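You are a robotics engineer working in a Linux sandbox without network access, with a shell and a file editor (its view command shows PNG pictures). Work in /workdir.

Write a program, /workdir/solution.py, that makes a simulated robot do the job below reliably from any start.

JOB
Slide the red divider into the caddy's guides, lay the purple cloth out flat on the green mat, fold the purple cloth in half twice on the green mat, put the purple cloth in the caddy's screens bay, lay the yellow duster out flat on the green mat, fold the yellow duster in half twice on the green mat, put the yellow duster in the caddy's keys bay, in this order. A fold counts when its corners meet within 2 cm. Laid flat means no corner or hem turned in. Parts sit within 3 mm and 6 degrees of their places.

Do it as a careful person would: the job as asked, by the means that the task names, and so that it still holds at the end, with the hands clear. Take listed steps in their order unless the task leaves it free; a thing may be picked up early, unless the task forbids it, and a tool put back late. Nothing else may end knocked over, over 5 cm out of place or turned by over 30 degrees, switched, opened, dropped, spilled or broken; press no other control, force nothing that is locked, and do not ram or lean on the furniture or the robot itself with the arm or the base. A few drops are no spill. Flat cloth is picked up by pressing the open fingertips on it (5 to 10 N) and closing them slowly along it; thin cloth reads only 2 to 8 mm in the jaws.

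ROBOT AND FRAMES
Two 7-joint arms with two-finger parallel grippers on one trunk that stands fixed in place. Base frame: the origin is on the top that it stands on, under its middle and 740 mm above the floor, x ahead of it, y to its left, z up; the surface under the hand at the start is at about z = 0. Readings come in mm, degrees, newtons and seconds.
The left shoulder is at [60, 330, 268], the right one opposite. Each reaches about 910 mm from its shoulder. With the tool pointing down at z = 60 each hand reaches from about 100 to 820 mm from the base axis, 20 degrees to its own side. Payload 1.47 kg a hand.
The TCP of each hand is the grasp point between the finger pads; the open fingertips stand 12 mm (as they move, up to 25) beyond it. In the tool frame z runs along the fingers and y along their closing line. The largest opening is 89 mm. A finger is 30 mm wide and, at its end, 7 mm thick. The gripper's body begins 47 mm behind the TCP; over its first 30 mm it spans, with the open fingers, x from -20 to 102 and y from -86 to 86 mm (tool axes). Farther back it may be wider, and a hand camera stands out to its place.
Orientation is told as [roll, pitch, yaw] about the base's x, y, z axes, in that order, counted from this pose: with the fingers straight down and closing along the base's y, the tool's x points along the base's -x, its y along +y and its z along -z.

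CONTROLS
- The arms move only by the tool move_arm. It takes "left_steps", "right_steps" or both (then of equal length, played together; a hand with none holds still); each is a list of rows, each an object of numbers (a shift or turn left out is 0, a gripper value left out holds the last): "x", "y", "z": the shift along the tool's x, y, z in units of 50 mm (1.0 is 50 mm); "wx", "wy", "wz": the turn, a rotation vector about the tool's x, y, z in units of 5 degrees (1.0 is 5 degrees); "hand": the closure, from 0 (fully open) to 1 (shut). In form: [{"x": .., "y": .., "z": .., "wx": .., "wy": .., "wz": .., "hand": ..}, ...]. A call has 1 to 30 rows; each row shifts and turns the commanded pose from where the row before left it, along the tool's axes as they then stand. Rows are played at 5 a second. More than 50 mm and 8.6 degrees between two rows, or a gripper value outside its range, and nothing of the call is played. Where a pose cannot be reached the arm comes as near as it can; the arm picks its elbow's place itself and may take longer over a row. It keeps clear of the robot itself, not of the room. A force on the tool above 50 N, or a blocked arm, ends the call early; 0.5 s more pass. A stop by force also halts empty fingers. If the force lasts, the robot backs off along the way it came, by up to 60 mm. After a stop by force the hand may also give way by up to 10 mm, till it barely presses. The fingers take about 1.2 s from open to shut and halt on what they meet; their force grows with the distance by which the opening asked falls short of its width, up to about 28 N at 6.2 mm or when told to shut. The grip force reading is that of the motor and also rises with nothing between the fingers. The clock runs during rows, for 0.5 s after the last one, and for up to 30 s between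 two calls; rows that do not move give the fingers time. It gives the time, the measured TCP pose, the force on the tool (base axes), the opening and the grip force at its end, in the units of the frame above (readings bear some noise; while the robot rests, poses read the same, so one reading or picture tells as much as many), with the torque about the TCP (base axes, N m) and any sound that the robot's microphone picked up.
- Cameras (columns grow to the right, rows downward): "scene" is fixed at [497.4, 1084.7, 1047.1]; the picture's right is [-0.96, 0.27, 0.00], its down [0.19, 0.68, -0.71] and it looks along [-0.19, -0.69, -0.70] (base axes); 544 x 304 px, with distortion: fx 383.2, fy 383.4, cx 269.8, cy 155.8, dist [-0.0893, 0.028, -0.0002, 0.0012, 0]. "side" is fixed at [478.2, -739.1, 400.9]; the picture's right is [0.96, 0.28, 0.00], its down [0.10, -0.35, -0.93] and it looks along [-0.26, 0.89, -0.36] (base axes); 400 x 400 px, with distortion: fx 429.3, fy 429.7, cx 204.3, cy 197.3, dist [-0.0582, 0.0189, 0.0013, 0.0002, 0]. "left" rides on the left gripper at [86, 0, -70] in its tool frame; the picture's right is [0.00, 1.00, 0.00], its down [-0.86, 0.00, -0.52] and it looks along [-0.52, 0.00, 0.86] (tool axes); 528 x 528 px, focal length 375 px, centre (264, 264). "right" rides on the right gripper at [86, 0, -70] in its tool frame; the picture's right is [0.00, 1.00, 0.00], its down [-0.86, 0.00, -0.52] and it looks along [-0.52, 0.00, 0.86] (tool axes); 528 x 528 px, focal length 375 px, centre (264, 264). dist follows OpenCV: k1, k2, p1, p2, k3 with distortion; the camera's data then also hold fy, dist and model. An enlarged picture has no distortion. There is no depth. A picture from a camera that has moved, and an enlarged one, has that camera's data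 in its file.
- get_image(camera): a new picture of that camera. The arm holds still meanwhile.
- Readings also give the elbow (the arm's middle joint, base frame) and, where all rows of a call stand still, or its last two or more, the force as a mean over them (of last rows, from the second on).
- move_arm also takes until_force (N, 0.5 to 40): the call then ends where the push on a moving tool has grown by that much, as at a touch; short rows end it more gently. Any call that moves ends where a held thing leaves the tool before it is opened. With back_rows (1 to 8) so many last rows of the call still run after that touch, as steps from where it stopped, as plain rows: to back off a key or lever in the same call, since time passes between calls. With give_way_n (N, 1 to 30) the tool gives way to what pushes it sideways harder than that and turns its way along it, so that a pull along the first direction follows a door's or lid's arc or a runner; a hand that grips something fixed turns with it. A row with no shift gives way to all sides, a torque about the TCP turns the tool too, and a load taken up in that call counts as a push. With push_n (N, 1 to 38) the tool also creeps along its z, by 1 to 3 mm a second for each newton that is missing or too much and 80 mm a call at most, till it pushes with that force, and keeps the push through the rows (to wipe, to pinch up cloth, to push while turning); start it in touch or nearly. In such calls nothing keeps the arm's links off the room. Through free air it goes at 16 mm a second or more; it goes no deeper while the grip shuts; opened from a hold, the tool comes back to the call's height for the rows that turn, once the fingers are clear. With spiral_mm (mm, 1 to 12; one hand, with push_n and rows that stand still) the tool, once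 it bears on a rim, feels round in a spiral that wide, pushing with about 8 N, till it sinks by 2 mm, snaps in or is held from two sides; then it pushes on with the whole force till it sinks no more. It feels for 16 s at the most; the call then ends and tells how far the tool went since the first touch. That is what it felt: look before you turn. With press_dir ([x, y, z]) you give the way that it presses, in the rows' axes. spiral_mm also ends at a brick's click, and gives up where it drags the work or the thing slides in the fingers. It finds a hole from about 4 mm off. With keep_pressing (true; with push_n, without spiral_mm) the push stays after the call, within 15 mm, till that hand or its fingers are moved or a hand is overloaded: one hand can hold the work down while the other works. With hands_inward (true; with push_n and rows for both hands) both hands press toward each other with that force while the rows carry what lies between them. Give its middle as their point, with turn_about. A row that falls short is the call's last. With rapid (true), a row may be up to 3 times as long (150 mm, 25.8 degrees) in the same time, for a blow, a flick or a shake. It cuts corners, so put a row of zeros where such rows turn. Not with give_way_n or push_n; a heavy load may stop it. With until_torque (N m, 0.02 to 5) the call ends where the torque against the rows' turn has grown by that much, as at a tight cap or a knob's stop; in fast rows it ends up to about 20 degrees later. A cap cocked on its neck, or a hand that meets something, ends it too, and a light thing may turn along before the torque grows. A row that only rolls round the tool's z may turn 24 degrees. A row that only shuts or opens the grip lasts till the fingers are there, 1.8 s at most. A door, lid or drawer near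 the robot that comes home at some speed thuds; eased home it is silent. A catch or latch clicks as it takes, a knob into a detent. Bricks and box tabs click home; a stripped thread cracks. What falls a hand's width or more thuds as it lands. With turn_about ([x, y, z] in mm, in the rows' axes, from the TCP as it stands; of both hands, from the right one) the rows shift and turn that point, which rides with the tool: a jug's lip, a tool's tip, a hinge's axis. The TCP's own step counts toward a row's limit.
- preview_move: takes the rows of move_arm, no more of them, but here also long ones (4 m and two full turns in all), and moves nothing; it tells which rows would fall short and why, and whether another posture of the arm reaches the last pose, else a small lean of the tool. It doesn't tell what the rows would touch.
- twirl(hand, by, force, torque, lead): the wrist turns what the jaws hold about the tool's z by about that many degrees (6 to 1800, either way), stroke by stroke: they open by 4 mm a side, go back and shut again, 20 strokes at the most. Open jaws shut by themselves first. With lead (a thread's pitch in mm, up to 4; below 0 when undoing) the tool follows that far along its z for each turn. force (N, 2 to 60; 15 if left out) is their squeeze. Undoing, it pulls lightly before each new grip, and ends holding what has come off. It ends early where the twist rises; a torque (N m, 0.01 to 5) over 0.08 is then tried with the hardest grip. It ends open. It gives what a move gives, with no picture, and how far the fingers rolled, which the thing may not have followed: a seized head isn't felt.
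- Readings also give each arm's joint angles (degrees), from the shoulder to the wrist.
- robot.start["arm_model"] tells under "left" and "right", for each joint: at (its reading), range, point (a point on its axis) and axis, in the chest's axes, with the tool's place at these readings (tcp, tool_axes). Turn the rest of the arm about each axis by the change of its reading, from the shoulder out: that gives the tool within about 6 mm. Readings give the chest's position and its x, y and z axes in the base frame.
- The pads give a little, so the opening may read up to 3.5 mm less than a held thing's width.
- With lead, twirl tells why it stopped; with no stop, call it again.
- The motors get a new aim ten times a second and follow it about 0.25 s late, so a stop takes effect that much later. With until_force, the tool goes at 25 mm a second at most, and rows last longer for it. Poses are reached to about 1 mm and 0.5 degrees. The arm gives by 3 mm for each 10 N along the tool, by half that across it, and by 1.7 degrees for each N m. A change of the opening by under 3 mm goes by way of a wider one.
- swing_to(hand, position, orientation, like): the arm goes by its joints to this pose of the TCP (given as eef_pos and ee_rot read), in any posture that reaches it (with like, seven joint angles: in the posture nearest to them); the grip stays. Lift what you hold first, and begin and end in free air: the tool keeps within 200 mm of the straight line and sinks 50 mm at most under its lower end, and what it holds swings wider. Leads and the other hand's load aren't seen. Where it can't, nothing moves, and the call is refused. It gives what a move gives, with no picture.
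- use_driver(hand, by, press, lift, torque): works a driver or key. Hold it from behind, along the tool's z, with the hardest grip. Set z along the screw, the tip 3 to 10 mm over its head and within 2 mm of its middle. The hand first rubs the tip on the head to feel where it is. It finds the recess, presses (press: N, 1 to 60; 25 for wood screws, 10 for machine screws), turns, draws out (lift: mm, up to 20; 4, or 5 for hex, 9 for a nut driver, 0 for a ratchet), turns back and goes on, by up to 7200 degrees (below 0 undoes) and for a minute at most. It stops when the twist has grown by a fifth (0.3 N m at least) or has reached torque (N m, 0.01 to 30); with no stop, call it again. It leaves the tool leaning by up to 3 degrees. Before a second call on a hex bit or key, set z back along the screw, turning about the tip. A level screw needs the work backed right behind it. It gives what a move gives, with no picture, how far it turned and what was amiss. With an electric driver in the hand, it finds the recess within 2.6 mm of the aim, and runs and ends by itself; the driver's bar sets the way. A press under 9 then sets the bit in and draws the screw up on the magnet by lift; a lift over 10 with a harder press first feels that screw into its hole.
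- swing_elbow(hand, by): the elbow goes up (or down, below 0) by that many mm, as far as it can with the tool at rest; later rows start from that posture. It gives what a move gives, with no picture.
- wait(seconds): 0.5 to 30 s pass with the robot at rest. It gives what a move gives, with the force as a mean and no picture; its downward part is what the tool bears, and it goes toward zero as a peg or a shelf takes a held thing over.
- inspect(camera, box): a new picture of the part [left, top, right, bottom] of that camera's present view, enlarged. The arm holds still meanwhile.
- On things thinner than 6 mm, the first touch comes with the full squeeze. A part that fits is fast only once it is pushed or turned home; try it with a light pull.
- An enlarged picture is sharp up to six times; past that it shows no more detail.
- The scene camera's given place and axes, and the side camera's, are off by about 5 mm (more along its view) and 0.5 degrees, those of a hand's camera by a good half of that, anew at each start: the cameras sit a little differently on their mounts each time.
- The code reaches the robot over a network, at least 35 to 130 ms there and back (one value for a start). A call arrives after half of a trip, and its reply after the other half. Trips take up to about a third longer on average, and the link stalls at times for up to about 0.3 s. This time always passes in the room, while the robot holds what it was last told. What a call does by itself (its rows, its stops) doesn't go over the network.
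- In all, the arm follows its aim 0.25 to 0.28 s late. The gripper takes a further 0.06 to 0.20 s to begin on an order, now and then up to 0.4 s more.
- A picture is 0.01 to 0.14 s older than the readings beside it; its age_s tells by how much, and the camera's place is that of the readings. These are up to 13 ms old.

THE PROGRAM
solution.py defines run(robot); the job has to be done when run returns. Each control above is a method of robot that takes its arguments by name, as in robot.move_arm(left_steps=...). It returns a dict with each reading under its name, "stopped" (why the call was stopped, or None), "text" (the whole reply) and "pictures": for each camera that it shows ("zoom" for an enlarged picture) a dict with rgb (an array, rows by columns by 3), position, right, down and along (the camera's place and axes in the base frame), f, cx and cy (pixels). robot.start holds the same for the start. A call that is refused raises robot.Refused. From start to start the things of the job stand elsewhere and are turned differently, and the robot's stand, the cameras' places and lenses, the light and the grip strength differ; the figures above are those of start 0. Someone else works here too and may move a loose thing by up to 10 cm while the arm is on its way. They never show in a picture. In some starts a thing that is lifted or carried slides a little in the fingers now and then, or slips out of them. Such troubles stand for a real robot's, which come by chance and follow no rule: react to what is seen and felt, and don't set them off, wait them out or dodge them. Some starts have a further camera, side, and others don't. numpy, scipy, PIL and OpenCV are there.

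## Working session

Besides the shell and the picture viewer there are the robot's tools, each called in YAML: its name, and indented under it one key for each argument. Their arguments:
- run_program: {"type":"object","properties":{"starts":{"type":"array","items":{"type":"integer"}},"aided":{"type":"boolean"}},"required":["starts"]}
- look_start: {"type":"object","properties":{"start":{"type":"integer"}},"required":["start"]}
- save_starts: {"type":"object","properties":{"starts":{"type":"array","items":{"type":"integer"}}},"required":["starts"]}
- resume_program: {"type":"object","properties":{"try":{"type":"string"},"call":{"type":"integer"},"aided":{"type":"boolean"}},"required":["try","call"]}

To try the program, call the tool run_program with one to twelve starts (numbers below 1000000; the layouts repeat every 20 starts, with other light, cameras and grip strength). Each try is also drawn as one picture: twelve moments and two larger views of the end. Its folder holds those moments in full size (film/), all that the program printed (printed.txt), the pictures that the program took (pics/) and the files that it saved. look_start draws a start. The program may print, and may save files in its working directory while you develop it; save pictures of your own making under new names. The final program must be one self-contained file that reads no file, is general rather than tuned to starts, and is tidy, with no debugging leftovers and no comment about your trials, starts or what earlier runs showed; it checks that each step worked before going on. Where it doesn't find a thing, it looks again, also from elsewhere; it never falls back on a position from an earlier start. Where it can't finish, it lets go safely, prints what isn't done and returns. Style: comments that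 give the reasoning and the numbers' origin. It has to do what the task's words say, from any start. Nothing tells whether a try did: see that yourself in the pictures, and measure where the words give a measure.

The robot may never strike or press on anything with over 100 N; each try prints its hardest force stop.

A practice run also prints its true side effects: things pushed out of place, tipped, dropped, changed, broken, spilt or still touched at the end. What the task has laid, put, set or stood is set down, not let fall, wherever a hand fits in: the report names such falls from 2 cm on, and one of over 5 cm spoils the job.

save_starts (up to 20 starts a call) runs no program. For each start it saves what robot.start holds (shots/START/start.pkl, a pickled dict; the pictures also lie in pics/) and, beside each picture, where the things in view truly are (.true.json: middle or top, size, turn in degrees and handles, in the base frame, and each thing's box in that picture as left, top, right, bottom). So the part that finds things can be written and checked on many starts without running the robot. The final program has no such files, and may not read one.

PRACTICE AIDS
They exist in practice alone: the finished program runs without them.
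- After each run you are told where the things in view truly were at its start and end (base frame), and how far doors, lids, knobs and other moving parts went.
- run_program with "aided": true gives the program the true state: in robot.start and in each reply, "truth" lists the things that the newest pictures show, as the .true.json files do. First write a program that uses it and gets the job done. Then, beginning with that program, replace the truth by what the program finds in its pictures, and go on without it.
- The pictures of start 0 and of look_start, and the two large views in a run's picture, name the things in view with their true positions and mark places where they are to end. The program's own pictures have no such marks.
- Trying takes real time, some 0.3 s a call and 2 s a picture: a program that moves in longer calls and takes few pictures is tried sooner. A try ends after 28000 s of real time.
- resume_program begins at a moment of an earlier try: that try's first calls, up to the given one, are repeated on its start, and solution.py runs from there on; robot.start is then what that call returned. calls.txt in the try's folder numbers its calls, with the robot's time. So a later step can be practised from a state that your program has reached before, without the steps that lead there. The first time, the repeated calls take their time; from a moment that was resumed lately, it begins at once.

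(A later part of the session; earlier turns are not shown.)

View /workdir/tmp/m.png

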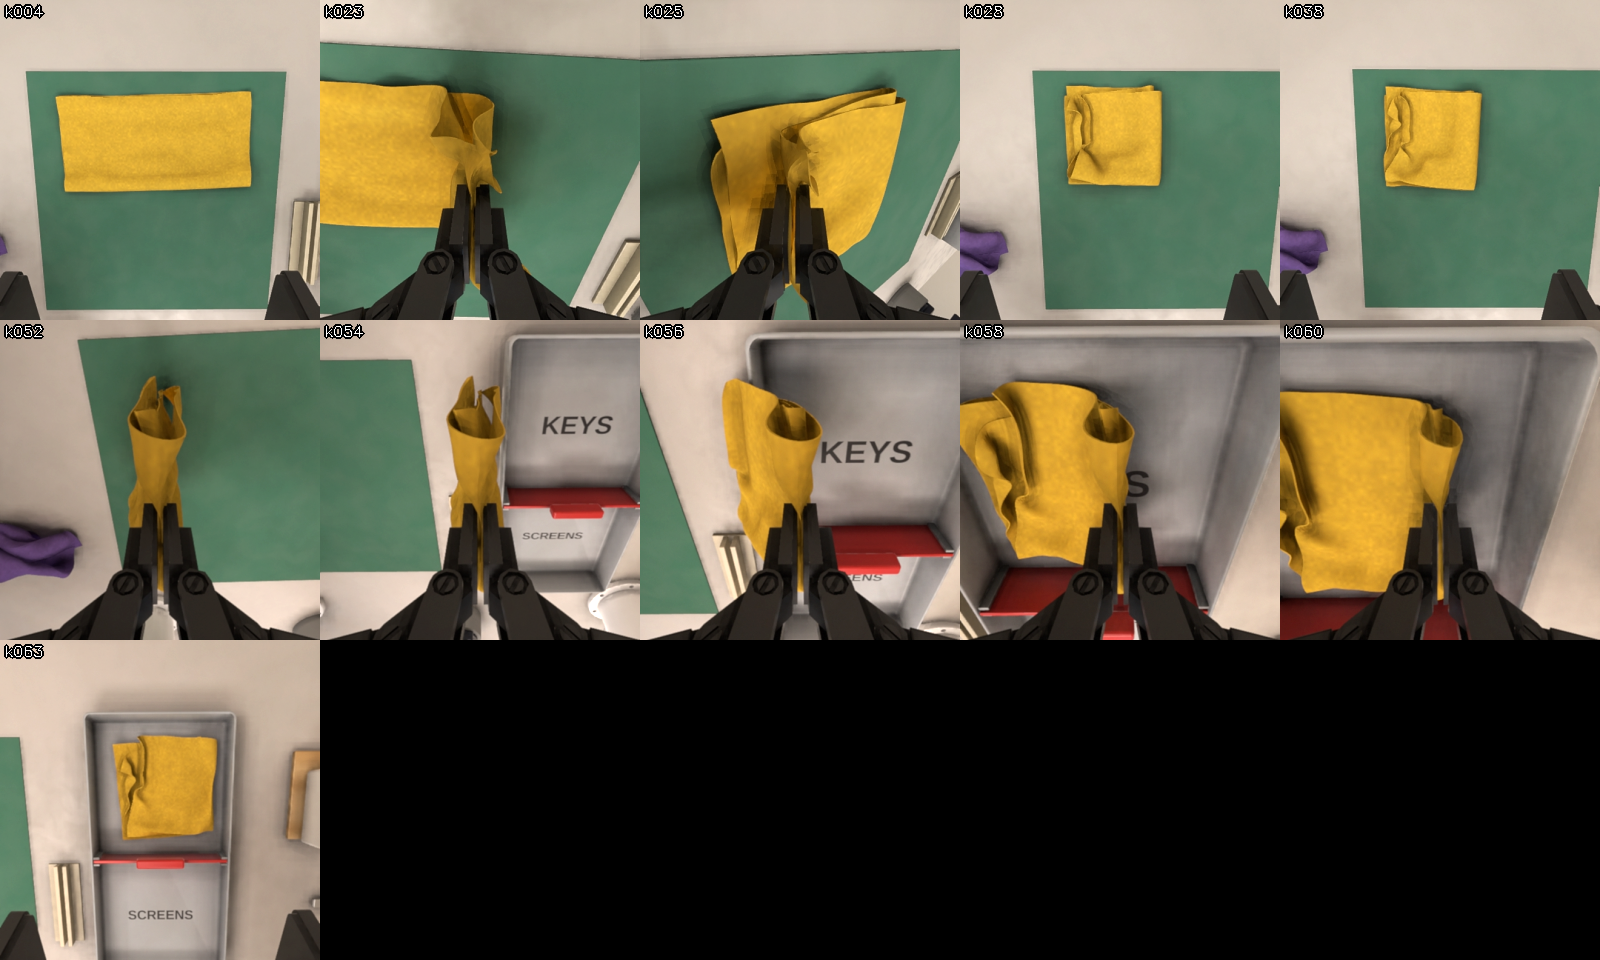

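```bash
cd /workdir && ls && ls src dev runs && wc -l src/* && cat src/p0*.py src/p1*.py
```

```text
dev
old
pics
runs
shots
solution.py
src
start0
tmp
dev:
base.py
build.sh
clamp.py
corners.py
d1.py
d2.py
d3.py
d4.py
dr.py
e1.py
e2.py
e3.py
e4.py
e5.py
e6.py
e7.py
e8.py
injaw.py
kp.py
last.sh
mkres.sh
mont.py
off.py
res.py
stages.py
view.py
wrap.py

runs:
002_start0
003_start2
004_start0
004_start10
004_start11
004_start2
005_start0
005_start10
005_start11
005_start12
005_start2
005_start6
005_start7
005_start8
006_start0
006_start1
006_start11
006_start12
006_start13
006_start2
006_start3
006_start5
006_start6
006_start7
006_start8
006_start9
007_start13
008_start13
009_start12
010_start12
011_start1
011_start14
011_start15
011_start16
011_start17
011_start18
011_start19
011_start4
012_start16
013_start0
013_start1
013_start16
013_start18
013_start2
013_start3
013_start4
013_start5
013_start6
013_start7
013_start8
013_start9
014_start16
015_start7
016_start2
017_start16
018_start16
019_start18
020_start18
021_start18
022_start18
023_start18
024_start18

src:
p0.py
p1.py
p2.py
p3.py
p4.py
p5.py
p6.py
  106 src/p0.py
  126 src/p1.py
  149 src/p2.py
   79 src/p3.py
   86 src/p4.py
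  191 src/p5.py
  380 src/p6.py
 1117 total
"""Fit the divider into the caddy, then spread, fold and stow both cloths.

Everything is found with the two hand cameras, which are first calibrated on
the edges of the mat.  Each step is checked by touch or by sight and is done
again if it has not worked.  Lengths are in mm, angles in degrees, forces in N.
"""
import itertools
from collections import namedtuple

import cv2
import numpy as np
from scipy.ndimage import gaussian_filter1d, maximum_filter1d
from scipy.optimize import least_squares
from scipy.spatial import cKDTree
from scipy.spatial.transform import Rotation

# The robot, from its description.
HANDS = ("left", "right")
OTHER = {"left": "right", "right": "left"}
SIDE = {"left": 1.0, "right": -1.0}
SHOULDER = {hand: np.array([60.0, 330.0 * SIDE[hand]]) for hand in HANDS}
TOOL_DOWN = np.diag([-1.0, 1.0, -1.0])
CAMERA_IN_TOOL = np.array([86.0, 0.0, -70.0])
WIDE_OPEN = 89.0
FINGERTIP = 25.0  # beyond the TCP, with the fingers less than half open
NEAREST_REACH = 178.0  # nearer to the shoulder, an upright hand's wrist meets the arm

# The things of the job, measured in hand camera pictures.
MAT_TOP = 2.0
CADDY_SIZE = np.array([360.0, 180.0])
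CADDY_FLOOR, CADDY_RIM, GUIDE_TOP = 4.0, 45.0, 43.0
GUIDE_SPAN = 164.5  # between the middles of the two pairs of ribs
# The divider as two boxes (middle, size) about the middle of its lower edge.
DIVIDER_PLATE = np.array([[0, 0, 20.0], [171.0, 3.5, 40.0]])
DIVIDER_TAB = np.array([[0, 0, 49.0], [59.0, 11.5, 16.0]])
CLOTH_SIDE = 252.0
CLOTH_LAYER = 1.5


class Unfinished(Exception):
    """A step cannot be completed; the message says why."""


# ------------------------------------------------------------------ geometry

def length(v):
    return float(np.linalg.norm(v))


def unit(v):
    return np.asarray(v, float) / (length(v) + 1e-12)


def heading(v):
    return float(np.degrees(np.arctan2(v[1], v[0])))


def toward(angle):
    return np.array([np.cos(np.radians(angle)), np.sin(np.radians(angle))])


def perp(v):
    return np.array([-v[1], v[0]])


def at(xy, z):
    return np.array([xy[0], xy[1], z], float)


def nearest(angle, to, period=360.0):
    """The equivalent of an angle that lies nearest to another one."""
    return to + (angle - to + period / 2) % period - period / 2


def turned(vector):
    """The matrix of a rotation vector."""
    return Rotation.from_rotvec(vector, degrees=True).as_matrix()


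def area(outline):
    return cv2.contourArea(outline.astype(np.float32))


class Rect(namedtuple("Rect", "middle angle size")):
    """A rectangle on the table; size[0] runs along angle."""

    @classmethod
    def around(cls, points):
        middle, size, angle = cv2.minAreaRect(np.asarray(points, np.float32))
        if size[0] < size[1]:
            size, angle = size[::-1], angle + 90
        return cls(np.array(middle), angle, np.array(size))

    @property
    def axes(self):
        return np.array([toward(self.angle), toward(self.angle + 90)])

    @property
    def corners(self):
        return self.middle + np.array([[1, 1], [-1, 1], [-1, -1], [1, -1]]) * self.size / 2 @ self.axes

    def outside(self, points):
        """How far points lie outside the rectangle (negative: inside)."""
        return (np.abs((points - self.middle) @ self.axes.T) - self.size / 2).max(-1)


# ---------------------------------------------------------------------- arms

# A waypoint of one hand; what is left out stays as it was.  lean is the way
# (x, y) that the wrist stands off the TCP, with the angle as its length.
Way = namedtuple("Way", "place yaw lean gap z rows", defaults=(None,) * 5 + (1,))
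UPRIGHT = (0.0, 0.0)


def tool_axes(yaw, lean):
    return turned([-lean[1], lean[0], 0]) @ turned([0, 0, yaw]) @ TOOL_DOWN


def yaw_and_lean(axes):
    up = -axes[:, 2]
    lean = unit(up[:2]) * np.degrees(np.arccos(np.clip(up[2], -1, 1)))
    return heading(-(turned([lean[1], -lean[0], 0]) @ axes)[:, 0]), lean


def easy_yaw(hand, place):
    """The yaw at which the wrist is in the middle of its 350 degrees of travel."""
    return heading(np.asarray(place)[:2] - SHOULDER[hand]) - 180


class Arms:
    """Moves the hands through waypoints given in the base frame."""

    def __init__(self, robot):
        self.robot = robot
        self.reply = robot.start
        self.aim = {hand: self.measured(hand) for hand in HANDS}

    def frame(self, hand):
        """The measured place and axes of the tool."""
        turn = Rotation.from_euler("xyz", self.reply[hand + "_ee_rot"], degrees=True)
        return np.array(self.reply[hand + "_eef_pos"], float), turn.as_matrix() @ TOOL_DOWN

    def measured(self, hand):
        place, axes = self.frame(hand)
        yaw, lean = yaw_and_lean(axes)
        return np.array([*place, nearest(yaw, easy_yaw(hand, place)), *lean])

    def place(self, hand):
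        return self.aim[hand][:3].copy()

    def yaw(self, hand):
        return self.aim[hand][3]

    def gap(self, hand):
        return self.reply[hand + "_opening"]

    def force(self, hand):
        return np.array(self.reply[hand + "_contact_force"])

    def rows(self, paths, step, turn):
        """Cut the hands' paths into rows of at most that step and turn."""
        paths = {hand: [path] if isinstance(path, Way) else path for hand, path in paths.items()}
        now = {hand: self.aim[hand].copy() for hand in paths}
        rows = {hand: [] for hand in paths}
        for ways in itertools.zip_longest(*paths.values(), fillvalue=Way()):
            goals, count = [], 1
            for hand, way in zip(paths, ways):
                goal = now[hand].copy()
                for first, value in ((0, way.place), (2, way.z), (3, way.yaw), (4, way.lean)):
                    if value is not None:
                        goal[first:first + np.size(value)] = value
                change = goal - now[hand]
                count = int(np.ceil(max(count, way.rows, length(change[:3]) / step, length(change[3:]) / turn)))
                goals.append(goal)
            for hand, way, goal in zip(paths, ways, goals):
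                poses = np.linspace(now[hand], goal, count + 1)
                for a, b in zip(poses, poses[1:]):
                    axes = tool_axes(a[3], a[4:])
                    shift = axes.T @ (b - a)[:3]
                    spin = Rotation.from_matrix(axes.T @ tool_axes(b[3], b[4:])).as_rotvec(degrees=True)
                    row = dict(zip(("x", "y", "z", "wx", "wy", "wz"), map(float, [*shift / 50, *spin / 5])))
                    if way.gap is not None:
                        row["hand"] = float(np.clip(1 - way.gap / WIDE_OPEN, 0, 1))
                    rows[hand].append(row)
                now[hand] = goal
        return rows, now

    def can(self, paths):
        """Whether the arms reach all these waypoints."""
        rows, _ = self.rows(paths, 400, 60)
        try:
            reply = self.robot.preview_move(**{hand + "_steps": r[:30] for hand, r in rows.items()})
        except self.robot.Refused:
            return False
        if "fall short" in reply["text"]: log("   preview", len(next(iter(rows.values()))), reply["text"][:250].replace("\n", " | "))  # DEV
        return "fall short" not in reply["text"]

    def go(self, paths, step=45.0, turn=8.0, rest=0, **options):
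        """Follow the paths, then stand for rest rows.  False if they were cut short."""
        rows, goals = self.rows(paths, step, turn)
        rows = {hand: r + [{"x": 0.0}] * rest for hand, r in rows.items()}
        for first in range(0, max(map(len, rows.values())), 30):
            steps = {hand + "_steps": r[first:first + 30] for hand, r in rows.items()}
            self.reply = self.robot.move_arm(**steps, **options)
            log_move(self, steps, goals, options)  # DEV
            if self.reply["stopped"]:
                break
        arrived = not self.reply["stopped"]
        for hand, goal in goals.items():
            # Rows go on from the last aim, unless the arm did not get there.
            seen = self.measured(hand)
            if "push_n" in options:
                goal[2] = seen[2]
            lack = length(seen[:3] - goal[:3]) - 0.3 * length(self.force(hand))  # it gives 3 mm for 10 N
            if self.reply["stopped"] or lack > 8:
                goal, arrived = seen, False
            elif rest and lack > 1.5:
                goal[:3] = seen[:3]
            self.aim[hand] = goal
        return arrived

    def settle(self, hand, spot, yaw):
        """Stand a hand upright over a spot more exactly than one move does (1 mm, 0.5
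        degrees), by adding to its aim what it is seen to lack."""
        for _ in range(5):
            seen = self.measured(hand)
            if length(seen[:2] - spot) < 0.35 and length(seen[3:] - (yaw, 0, 0)) < 0.25:
                return
            self.aim[hand] = seen
            self.go({hand: Way(spot, yaw, UPRIGHT)}, step=10, rest=1)
```

```bash
cd /workdir && cat src/p2*.py src/p3*.py
```

```text
# ------------------------------------------------------------------- cameras

# Each colour as a score that is positive on it, from r = (R - G) / sum and
# b = (B - G) / sum with the table balanced to grey.  The limits lie half way
# between the table (0, 0) or the mat (-0.15, -0.05) and purple (0.06, 0.19),
# yellow (0.08, -0.24) or red (0.33, 0); second terms shut out wood and blue.
COLOURS = {
    "green": lambda r, b: np.minimum(-r - 0.07, 0.04 - b),
    "purple": lambda r, b: np.minimum(b + 0.3 * r - 0.08, r + 0.09),
    "yellow": lambda r, b: np.minimum(-b - 0.14, -b - 1.7 * r),
    "red": lambda r, b: r - 0.12 - np.abs(b),
}


class Picture:
    """A picture with its camera; mount corrects the camera's place and axes."""

    def __init__(self, raw, mount=np.zeros(6), white=None):
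        self.raw = raw
        rgb = cv2.GaussianBlur(raw["rgb"].astype(np.float32), (0, 0), 0.7)
        if white is None:
            pale = (rgb.min(2) > 0.7 * rgb.max(2)) & (rgb.min(2) > 60)
            white = np.median(rgb[pale], 0) if pale.any() else np.ones(3)
        self.white = white
        self.rgb = (rgb * white.mean() / white).astype(np.float32)
        self.centre = np.array([raw["cx"], raw["cy"]])
        self.remount(mount)

    def remount(self, mount):
        axes = np.array([self.raw[name] for name in ("right", "down", "along")]).T
        self.place = self.raw["position"] + axes @ mount[:3]
        self.axes = axes @ turned(mount[3:])

    def pixels(self, points):
        local = (points - self.place) @ self.axes
        return self.centre + self.raw["f"] * local[..., :2] / np.maximum(local[..., 2:], 1)

    def rays(self, pixels):
        return (pixels - self.centre) / self.raw["f"] @ self.axes.T[:2] + self.axes[:, 2]

    def on_level(self, pixels, z):
        rays = self.rays(pixels)
        return self.place[:2] + rays[..., :2] * (z - self.place[2]) / np.minimum(rays[..., 2:], -1e-3)

    def margin(self, pixels):
        """How many pixels from the picture's border."""
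        return np.minimum(pixels, self.rgb.shape[1::-1] - pixels).min(-1)

    def plan(self, rect, z, scale):
        """A level rectangle's brightness, with scale pixels a mm, and each pixel's place."""
        u, v = ((np.arange(n) - (n - 1) / 2) / scale for n in np.round(rect.size * scale).astype(int))
        places = rect.middle + np.dstack(np.meshgrid(u, v)) @ rect.axes
        pixels = self.pixels(np.dstack([places, np.full(places.shape[:2], z)])) - 0.5
        return cv2.remap(self.rgb.mean(2), pixels.astype(np.float32), None, cv2.INTER_LINEAR), places

    def score(self, colour):
        red, green, blue = cv2.split(self.rgb)
        total = red + green + blue + 20  # 20 keeps the grain of dark parts colourless
        return COLOURS[colour]((red - green) / total, (blue - green) / total)

    def blobs(self, colour, z, least):
        """Outlines, in fractions of pixels, of the patches of over least mm2, largest first."""
        score = self.score(colour)
        slope = np.dstack(np.gradient(score)[::-1])
        mask = cv2.morphologyEx((score > 0).astype(np.uint8), cv2.MORPH_CLOSE, np.ones((3, 3)))
        found = []
        for contour in cv2.findContours(mask, cv2.RETR_EXTERNAL, cv2.CHAIN_APPROX_NONE)[0]:
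            u, v = contour[:, 0].T
            to_edge = -slope[v, u] * (score[v, u] / ((slope[v, u] ** 2).sum(1) + 1e-9))[:, None]
            pixels = contour[:, 0] + 0.5 + np.clip(to_edge, -1, 1)
            places = self.on_level(pixels, z)
            in_reach = min(length(places.mean(0) - s) for s in SHOULDER.values()) < 680
            if in_reach and area(places) > least:
                found.append(pixels)
        return sorted(found, key=area, reverse=True)


class Eyes:
    """The two hand cameras."""

    def __init__(self, robot, arms):
        self.robot, self.arms = robot, arms
        self.mount = {hand: np.zeros(6) for hand in HANDS}
        self.white = dict.fromkeys(HANDS)

    def snap(self, hand, point=None, width=None):
        """A picture from where the hand is, enlarged to that width round a point if one is given."""
        if point is None:
            raw = self.robot.get_image(camera=hand)["pictures"][hand]
        else:
            whole = self.robot.start["pictures"][hand]
            whole = FIRST_PICS[hand]  # DEV
            size = len(whole["rgb"])
            place, axes = self.arms.frame(hand)
            x, y, z = (point - place) @ axes - CAMERA_IN_TOOL
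            scale = whole["f"] / (0.86 * z - 0.52 * x)  # 0.86, 0.52: the camera's tilt on the hand
            half = np.clip(scale * width / 2, size / 12, size / 2)
            middle = np.clip(size / 2 + scale * np.array([y, -0.86 * x - 0.52 * z]), half, size - half)
            box = [int(v) for v in (*middle - half, *middle + half)]
            raw = self.robot.inspect(camera=hand, box=box)["pictures"]["zoom"]
        keep(hand, raw, self)  # DEV
        return Picture(raw, self.mount[hand], self.white[hand])

    def go_to(self, hand, camera, yaw=None, pitch=19.0, gap=WIDE_OPEN):
        """Put the camera at a place.  At a pitch of 19 degrees the part of the
        picture that the fingers leave free is centred straight below it."""
        yaw = easy_yaw(hand, camera) if yaw is None else nearest(yaw, easy_yaw(hand, camera))
        lean = toward(yaw) * pitch
        self.arms.go({hand: Way(camera - tool_axes(yaw, lean) @ CAMERA_IN_TOOL, yaw, lean, gap)}, rest=2)

    def look(self, hand, *view, **options):
        self.go_to(hand, *view, **options)
        return self.snap(hand)

    def calibrate(self, hand, spot):
        """Find the camera's true mount, as that for which the mat's edges seen from
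        four sides fall on one rectangle.  Returns the rectangle."""
        turns = np.array([120, 40, -40, -120])
        if self.arms.yaw(hand) < easy_yaw(hand, spot):
            turns = -turns
        pictures = [self.look(hand, at(spot, height), easy_yaw(hand, spot) + turn, pitch)
                    for turn, pitch, height in zip(turns, (14, 34, 30, 12), (370, 290, 400, 330))]
        self.white[hand] = np.median([p.white / p.white.mean() for p in pictures], 0)
        pictures = [p for p in pictures if p.blobs("green", MAT_TOP, 30000)]
        if len(pictures) < 3:
            return None
        edges = [p.blobs("green", MAT_TOP, 30000)[0] for p in pictures]
        edges = [e[p.margin(e) > 4][::3] for p, e in zip(pictures, edges)]

        def places(mount):
            for picture in pictures:
                picture.remount(mount)
            return np.vstack([p.on_level(e, MAT_TOP) for p, e in zip(pictures, edges)])

        def misfit(x, used):
            # The mount is known to within about 3 mm and 0.3 degrees.
            expected = x[:6] / [3, 3, 3, 0.3, 0.3, 0.3]
            return np.r_[Rect(x[6:8], x[8], x[9:]).outside(places(x[:6])[used]), expected]

        mat = Rect.around(places(np.zeros(6)))
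        x = np.r_[np.zeros(6), mat.middle, mat.angle, mat.size]
        for limit in (12, 4, 1.5):  # sheds the edges of whatever hides a part of the mat
            used = np.abs(misfit(x, slice(None))[:-6]) < limit
            x = least_squares(misfit, x, args=(used,)).x
        self.mount[hand] = x[:6]
        log("CALIB", hand, np.round(x, 2).tolist(), used.mean(), misfit(x, used).std())  # DEV
        return Rect(x[6:8], x[8], x[9:]) if used.mean() > 0.5 else None


# ------------------------------------------------- seeing the caddy and divider

def caddy_by_labels(picture):
    """The caddy, roughly, from the two words on its floor; its angle points from SCREENS to KEYS."""
    grey, places = picture.plan(Rect(picture.place[:2], 0.0, np.array([600, 600])), CADDY_FLOOR, 1.0)
    ground = cv2.morphologyEx(grey, cv2.MORPH_CLOSE, np.ones((9, 9)))
    ink = ((grey < 0.85 * ground) & (ground > 50)).astype(np.uint8)
    joined = cv2.morphologyEx(ink, cv2.MORPH_CLOSE, cv2.getStructuringElement(cv2.MORPH_ELLIPSE, (9, 9)))
    contours = cv2.findContours(joined, cv2.RETR_LIST, cv2.CHAIN_APPROX_SIMPLE)[0]
    words = [Rect.around(places[c[:, 0, 1], c[:, 0, 0]]) for c in contours if cv2.contourArea(c) > 400]
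    pairs = []
    for screens, keys in itertools.permutations(words, 2):
        # SCREENS is 94 x 14 mm and KEYS 80 x 22 mm, side by side and 180 mm apart.
        line = keys.middle - screens.middle
        misfit = length(screens.size - (94, 14)) + length(keys.size - (80, 22)) + abs(length(line) - 180)
        misfit += sum(abs(nearest(word.angle - heading(line) - 90, 0, 180)) for word in (screens, keys))
        pairs.append((misfit, Rect(screens.middle + line / 2, heading(line), CADDY_SIZE)))
        if misfit < 40: log("  labels", misfit, screens, keys)  # DEV
    misfit, caddy = min(pairs, key=lambda pair: pair[0], default=(np.inf, None))
    return caddy if misfit < 20 else None


def guide_near(picture, spot, outward):
    """The middle of the pair of ribs near a spot: two bright tops of 8 x 3 mm round a 5 mm slot."""
    scale = 8
    grey, places = picture.plan(Rect(spot, outward, np.array([34, 44])), GUIDE_TOP, scale)
    pattern = np.zeros((15 * scale, 10 * scale), np.float32)
    for first in (2, 10):
        pattern[first * scale:(first + 3) * scale, scale:9 * scale] = 1
    match = cv2.matchTemplate(grey, cv2.GaussianBlur(pattern, (0, 0), 2), cv2.TM_CCOEFF_NORMED)
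    _, best, _, (u, v) = cv2.minMaxLoc(match)
    log("  guide", best, places[v:v + len(pattern), u:u + pattern.shape[1]].mean((0, 1)))  # DEV
    return places[v:v + len(pattern), u:u + pattern.shape[1]].mean((0, 1)) if best > 0.5 else None


def off_divider(picture, pixels, place, axes):
    """About how many mm each pixel lies outside the silhouette of a divider in this pose."""
    signs = np.array(list(itertools.product((-0.5, 0.5), repeat=3)))
    distances = []
    for middle, size in (DIVIDER_PLATE, DIVIDER_TAB):
        corners = picture.pixels(place + (middle + signs * size) @ axes.T)
        hull = corners[cv2.convexHull(corners.astype(np.float32), returnPoints=False)[:, 0]]
        normals = np.array([unit(perp(a - b)) for a, b in zip(hull, np.roll(hull, -1, 0))])
        distances.append((pixels @ normals.T - (hull * normals).sum(1)).max(1))
    return np.min(distances, 0) * length(place + axes @ DIVIDER_TAB[0] - picture.place) / picture.raw["f"]


def fit_divider(pictures, guesses, free=range(6)):
    """The divider's pose (place, axes) that best explains the red outlines, or None.
    free lists which of its own three shifts and three turns may differ from a guess."""
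    outlines = [(p, np.vstack(blobs)) for p in pictures for blobs in [p.blobs("red", 30, 25)] if blobs]
    outlines = [(p, px[p.margin(px) > 3][::2]) for p, px in outlines]
    if not outlines:
        return None
    fits = []
    for place, axes in guesses:
        def pose(x):
            change = np.zeros(6)
            change[list(free)] = x
            return place + axes @ change[:3], axes @ turned(change[3:])

        def off(x):
            return np.concatenate([off_divider(p, px, *pose(x)) for p, px in outlines])

        def misfit(x, soft):
            # An outline inside the silhouette may only be the edge of something in front.
            distance = off(x)
            limit = np.where(distance > 0, 4 * soft, soft)
            return np.r_[distance / np.hypot(1, distance / limit), 0.01 * x]

        x = np.zeros(len(free))
        for soft in (8, 2, 0.5):
            x = least_squares(misfit, x, args=(soft,), diff_step=1e-3, max_nfev=25).x
        fits.append((np.mean(np.abs(off(x)) < 1) - 2 * np.mean(off(x) > 2), pose(x)))
    share, best = max(fits, key=lambda fit: fit[0])
    log("  divider fit", [round(f[0], 2) for f in fits], best[0], Rotation.from_matrix(best[1]).as_euler("xyz", degrees=True))  # DEV
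    return best if share > 0.5 else None
```

```bash
cd /workdir && cat src/p4*.py src/p5*.py
```

```text
# ------------------------------------------------------------ seeing a cloth

# A place on a cloth's outline, the way into the cloth, and how much the outline turns there.
Tip = namedtuple("Tip", "place inward turn", defaults=(90.0,))


class Shape:
    """A cloth as seen from above."""

    def __init__(self, picture, pixels, z):
        self.picture, self.z = picture, z
        self.whole = picture.margin(pixels).min() > 2
        points = picture.on_level(pixels, z)
        if cv2.contourArea(points.astype(np.float32), True) < 0:
            points = points[::-1]
        points = gaussian_filter1d(points, 1.0, axis=0, mode="wrap")
        points = np.vstack([points, points[:1]])
        way = np.r_[0, np.cumsum(np.linalg.norm(np.diff(points, axis=0), axis=1))]
        # Anticlockwise, a point for each mm.
        self.outline = np.stack([np.interp(np.arange(way[-1]), way, c) for c in points.T], 1)
        self.middle = self.outline.mean(0)
        self.cover = area(self.outline) / CLOTH_SIDE ** 2
        self.corners = self.fit_corners()

    def fit_corners(self):
        """Where the lines through the middle parts of the four sides meet, anticlockwise."""
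        corners = Rect.around(self.outline).corners
        for _ in range(2):
            normals, offsets = [], []
            for a, b in zip(corners, np.roll(corners, -1, 0)):
                along, depth = ((self.outline - a) @ v / length(b - a) ** 2 for v in (b - a, perp(b - a)))
                side = self.outline[(np.abs(along - 0.5) < 0.36) & (depth < 0.2)]
                if len(side) < 20:
                    return corners
                line = cv2.fitLine(side.astype(np.float32), cv2.DIST_L1, 0, 0.01, 0.01)[:, 0]
                normals.append(perp(line[:2]))
                offsets.append(normals[-1] @ line[2:])
            if max(abs(normals[i - 1] @ normals[i]) for i in range(4)) > 0.4:
                return corners
            corners = np.array([np.linalg.solve([normals[i - 1], normals[i]], [offsets[i - 1], offsets[i]])
                                for i in range(4)], float)
        return corners

    def sides(self):
        """The lengths of the sides; side i runs from corner i to the next."""
        return np.linalg.norm(np.roll(self.corners, -1, 0) - self.corners, axis=1)

    def missing(self):
        """How far the cloth stays short of each corner."""
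        return cKDTree(self.outline).query(self.corners)[0]

    def crooked(self):
        """How far each hem strays from its line."""
        lines = np.linspace(self.corners, np.roll(self.corners, -1, 0), 41)[5:-5]
        return cKDTree(self.outline).query(lines)[0].max(0)

    def corner_tip(self, i):
        """The cloth's outermost point toward corner i."""
        corner = self.corners[i % 4]
        inward = unit(unit(self.corners[(i + 1) % 4] - corner) + unit(self.corners[(i - 1) % 4] - corner))
        offsets = self.outline - corner
        return Tip(corner + inward * (offsets @ inward + 0.3 * np.abs(offsets @ perp(inward))).min(), inward)

    def side_tip(self, i, share=0.5):
        """The point at that share of side i."""
        a, b = self.corners[i % 4], self.corners[(i + 1) % 4]
        return Tip(a + (b - a) * share, unit(perp(b - a)), 0.0)

    def side_toward(self, direction):
        return int(np.argmax((self.corners + np.roll(self.corners, -1, 0)) @ direction))

    def tips(self):
        """The points at which the outline turns by over 35 degrees."""
        points = self.outline

        def turn(reach):
            a, b = points - np.roll(points, reach, 0), np.roll(points, -reach, 0) - points
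            return np.degrees(np.arctan2(a[:, 0] * b[:, 1] - a[:, 1] * b[:, 0], (a * b).sum(1)))

        turns = (turn(8) + turn(20)) / 2
        peaks = np.flatnonzero((turns == maximum_filter1d(turns, 31, mode="wrap")) & (turns > 35))
        before, after = np.roll(points, 30, 0), np.roll(points, -30, 0)
        return [Tip(points[i], unit(perp(unit(points[i] - before[i]) + unit(after[i] - points[i]))), turns[i])
                for i in peaks]


# ------------------------------------------------------------- the workplace

class Bench:
    """What all steps share: the arms, the cameras and where the mat and caddy are."""

    def __init__(self, robot):
        self.arms = Arms(robot)
        self.eyes = Eyes(robot, self.arms)
        self.mat = self.caddy = self.stand = None

    def park(self, *hands):
        """Take hands up and to their own sides, out of the other's way and view."""
        paths = {}
        for hand in hands:
            now = self.arms.place(hand)
            spot = at(SHOULDER[hand] + (290, 190), 260)
            if length(now - spot) > 15:
                paths[hand] = [Way(z=max(now[2], 130)), Way(spot, easy_yaw(hand, spot), UPRIGHT)]
        if paths:
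            self.arms.go(paths)

    def scan(self, first, gap=WIDE_OPEN, hands=HANDS):
        """Pictures of the table: of one spot first, then of all of it, from two directions."""
        spots = [np.array([x, y], float) for x in (300, 460) for y in (-330, -90, 190, 480)]
        for turn in (0, 70):
            for spot in [first] + sorted(spots, key=lambda s: length(s - first)):
                hand = "left" if spot[1] > 90 else "right"
                if hand in hands:
                    self.park(OTHER[hand])
                    yield self.eyes.look(hand, at(spot, 430), easy_yaw(hand, spot) + turn, gap=gap)

    @staticmethod
    def reaches(hand, spot):
        return NEAREST_REACH < length(spot - SHOULDER[hand]) < 700

    def hand_for(self, spot):
        """The hand to work at a spot, with the other one parked."""
        hand = "left" if spot[1] > 0 and self.reaches("left", spot) or not self.reaches("right", spot) else "right"
        self.park(OTHER[hand])
        return hand

    def room(self, spots):
        """How far spots are from the caddy's walls, the divider and the divider's stand."""
        walls = self.caddy.outside(spots)
        divider = self.caddy._replace(size=CADDY_SIZE * (0, 1)).outside(spots)
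        return np.min([np.abs(walls), divider, self.stand.outside(spots)], 0)

    def free(self, spot):
        return self.room(spot) > 28

    def free_spot(self, shape):
        """Where to take a cloth whose edges are all too near to something."""
        spots = (shape.middle + np.linspace(0, 0.8, 5)[:, None, None] * (shape.outline[::10] - shape.middle)).reshape(-1, 2)
        spot = spots[np.argmax(self.room(spots))]
        if self.room(spot) < 40:
            raise Unfinished("there is no room for the fingers at the cloth")
        return Tip(spot + 8 * self.mat.axes[1], -self.mat.axes[1])

    def glimpse(self, colour, least, otherwise):
        """Where the pictures of the start show a colour, as a first spot to look at."""
        for camera in ("left", "right", "scene", "side"):
            if camera in self.arms.robot.start["pictures"]:
                picture = Picture(self.arms.robot.start["pictures"][camera])
                for pixels in picture.blobs(colour, 15, least)[:1]:
                    return picture.on_level(pixels, 15).mean(0)
        return np.array(otherwise, float)

    def find_mat(self):
        for picture in self.scan(self.glimpse("green", 60000, (350, 100))):
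            for pixels in picture.blobs("green", MAT_TOP, 50000)[:1]:
                spot, seen = Rect.around(picture.on_level(pixels, MAT_TOP)).middle, []
                for hand in HANDS:
                    self.park(OTHER[hand])
                    seen.append(self.eyes.calibrate(hand, spot))
                if all(seen):
                    self.mat = Rect(seen[0].middle, nearest(seen[0].angle, 0, 90), seen[0].size)
                    return
        raise Unfinished("the green mat is not to be seen")

    def find_caddy(self, spot):
        """Find the caddy by its labels, then exactly by its guides.  The right hand keeps its grip."""
        for picture in self.scan(spot, None, ["right"]):
            rough = caddy_by_labels(picture)
            if rough is None:
                continue
            self.eyes.go_to("right", at(rough.middle, 260), nearest(rough.angle, -150, 180), gap=None)
            ends = []
            for outward in (rough.angle + 90, rough.angle - 90):
                near = rough.middle + toward(outward) * GUIDE_SPAN / 2
                ends.append(guide_near(self.eyes.snap("right", at(near, GUIDE_TOP), 70), near, outward))
            if all(end is not None for end in ends) and abs(length(ends[0] - ends[1]) - GUIDE_SPAN) < 3:
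                self.caddy = Rect(np.mean(ends, 0), heading(ends[0] - ends[1]) - 90, CADDY_SIZE)
                log("CADDY", self.caddy)  # DEV
                return
        raise Unfinished("the caddy and its guides are not to be seen")


# ---------------------------------------------------------------- the divider

class Divider:
    """Takes the divider by its tab and slides it into the guides."""

    HAND = "right"
    GRIP = 57.0  # TCP over the lower edge: the pads then cover the whole tab

    def __init__(self, bench):
        self.bench, self.arms, self.eyes = bench, bench.arms, bench.eyes

    def find(self, spot):
        """The divider's pose, from three views."""
        for picture in self.bench.scan(spot):
            for pixels in picture.blobs("red", 30, 600)[:1]:
                rough = Rect.around(picture.on_level(pixels, 30))
                self.bench.park(OTHER[self.HAND])
                yaw = nearest(rough.angle, easy_yaw(self.HAND, rough.middle), 180)
                views = [picture] + [self.eyes.look(self.HAND, at(rough.middle + rough.axes[1] * aside, 270), yaw)
                                     for aside in (-70, 70)]
                pose = fit_divider(views, [(at(rough.middle, 5), turned([0, 0, rough.angle]))])
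                tlog("red divider")  # DEV
                if pose:
                    return pose
        raise Unfinished("the red divider is not to be seen")

    def seated(self, place, axes):
        caddy = self.bench.caddy
        return (length(place[:2] - caddy.middle) < 3 and abs(place[2] - CADDY_FLOOR) < 4
                and abs(axes[:2, 0] @ caddy.axes[1]) > np.cos(np.radians(3)))

    def held(self):
        return 8 < self.arms.gap(self.HAND) < 15

    def pick(self, place, axes):
        hand, arms = self.HAND, self.arms
        yaw = nearest(heading(axes[:, 0]), easy_yaw(hand, place), 180)
        grip = place + axes[:, 2] * self.GRIP
        arms.go({hand: Way(grip + (0, 0, 60), yaw, UPRIGHT, 40)}, rest=2)
        # It may have been moved while the hand was on its way.
        picture = self.eyes.snap(hand)
        blobs = picture.blobs("red", 30, 300)
        if not blobs or np.percentile(np.abs(off_divider(picture, blobs[0], place, axes)), 95) > 3:
            return False
        if arms.go({hand: Way(grip)}, step=10, until_force=6):
            arms.go({hand: Way(gap=0)}, rest=1)
            if self.held():
                arms.go({hand: Way(z=CADDY_RIM + self.GRIP + 22)}, step=12)
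        if not self.held():
            arms.go({hand: [Way(gap=40), Way(z=150)]})
        return self.held()

    def insert(self):
        """Lower it into the guides by feel.  They leave 1 mm of play, so if it meets
        a rib or the rim it is tried again a little to one side or another."""
        hand, arms, bench = self.HAND, self.arms, self.bench
        high = CADDY_RIM + self.GRIP + 22  # clear even if it has slid down the pads
        for _ in range(3):
            yaw = nearest(bench.caddy.angle + 90, easy_yaw(hand, bench.caddy.middle), 180)
            arms.go({hand: Way(at(bench.caddy.middle, high), yaw, UPRIGHT)}, step=20, rest=2)
            seen = caddy_by_labels(self.eyes.snap(hand))
            tlog("red divider")  # DEV
            if not self.held() or seen and length(seen.corners - bench.caddy.corners) < 12:
                break
            bench.find_caddy(bench.caddy.middle)
        for offset in sorted(itertools.product(range(-3, 4), range(-2, 3)), key=lambda o: o[0] ** 2 + 1.5 * o[1] ** 2):
            if not self.held():
                break
            arms.go({hand: Way(bench.caddy.middle + 1.1 * np.array(offset[::-1]) @ bench.caddy.axes, yaw, UPRIGHT)}, rest=1)
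            arms.go({hand: Way(z=CADDY_FLOOR + self.GRIP - 4)}, step=4, until_force=4)
            height = arms.place(hand)[2] - self.GRIP
            if height < GUIDE_TOP - 10:
                # Both ends are in; let the guides lead it the rest of the way.
                arms.go({hand: Way(z=CADDY_FLOOR + self.GRIP - 4)}, step=2, until_force=6)
                break
            arms.go({hand: Way(z=height + self.GRIP + 5)})
        else:
            raise Unfinished("the divider does not enter the guides")
        arms.go({hand: [Way(gap=40), Way(z=150)]})

    def fit(self):
        spot = self.bench.glimpse("red", 600, self.bench.mat.middle - (0, 250))
        self.bench.find_caddy(spot - (0, 100))
        for _ in range(6):
            place, axes = self.find(spot)
            if self.seated(place, axes):
                return
            spot = place[:2]
            if self.pick(place, axes):
                self.insert()
                spot = self.arms.place(self.HAND)[:2]
        raise Unfinished("the divider does not sit in the guides")
```

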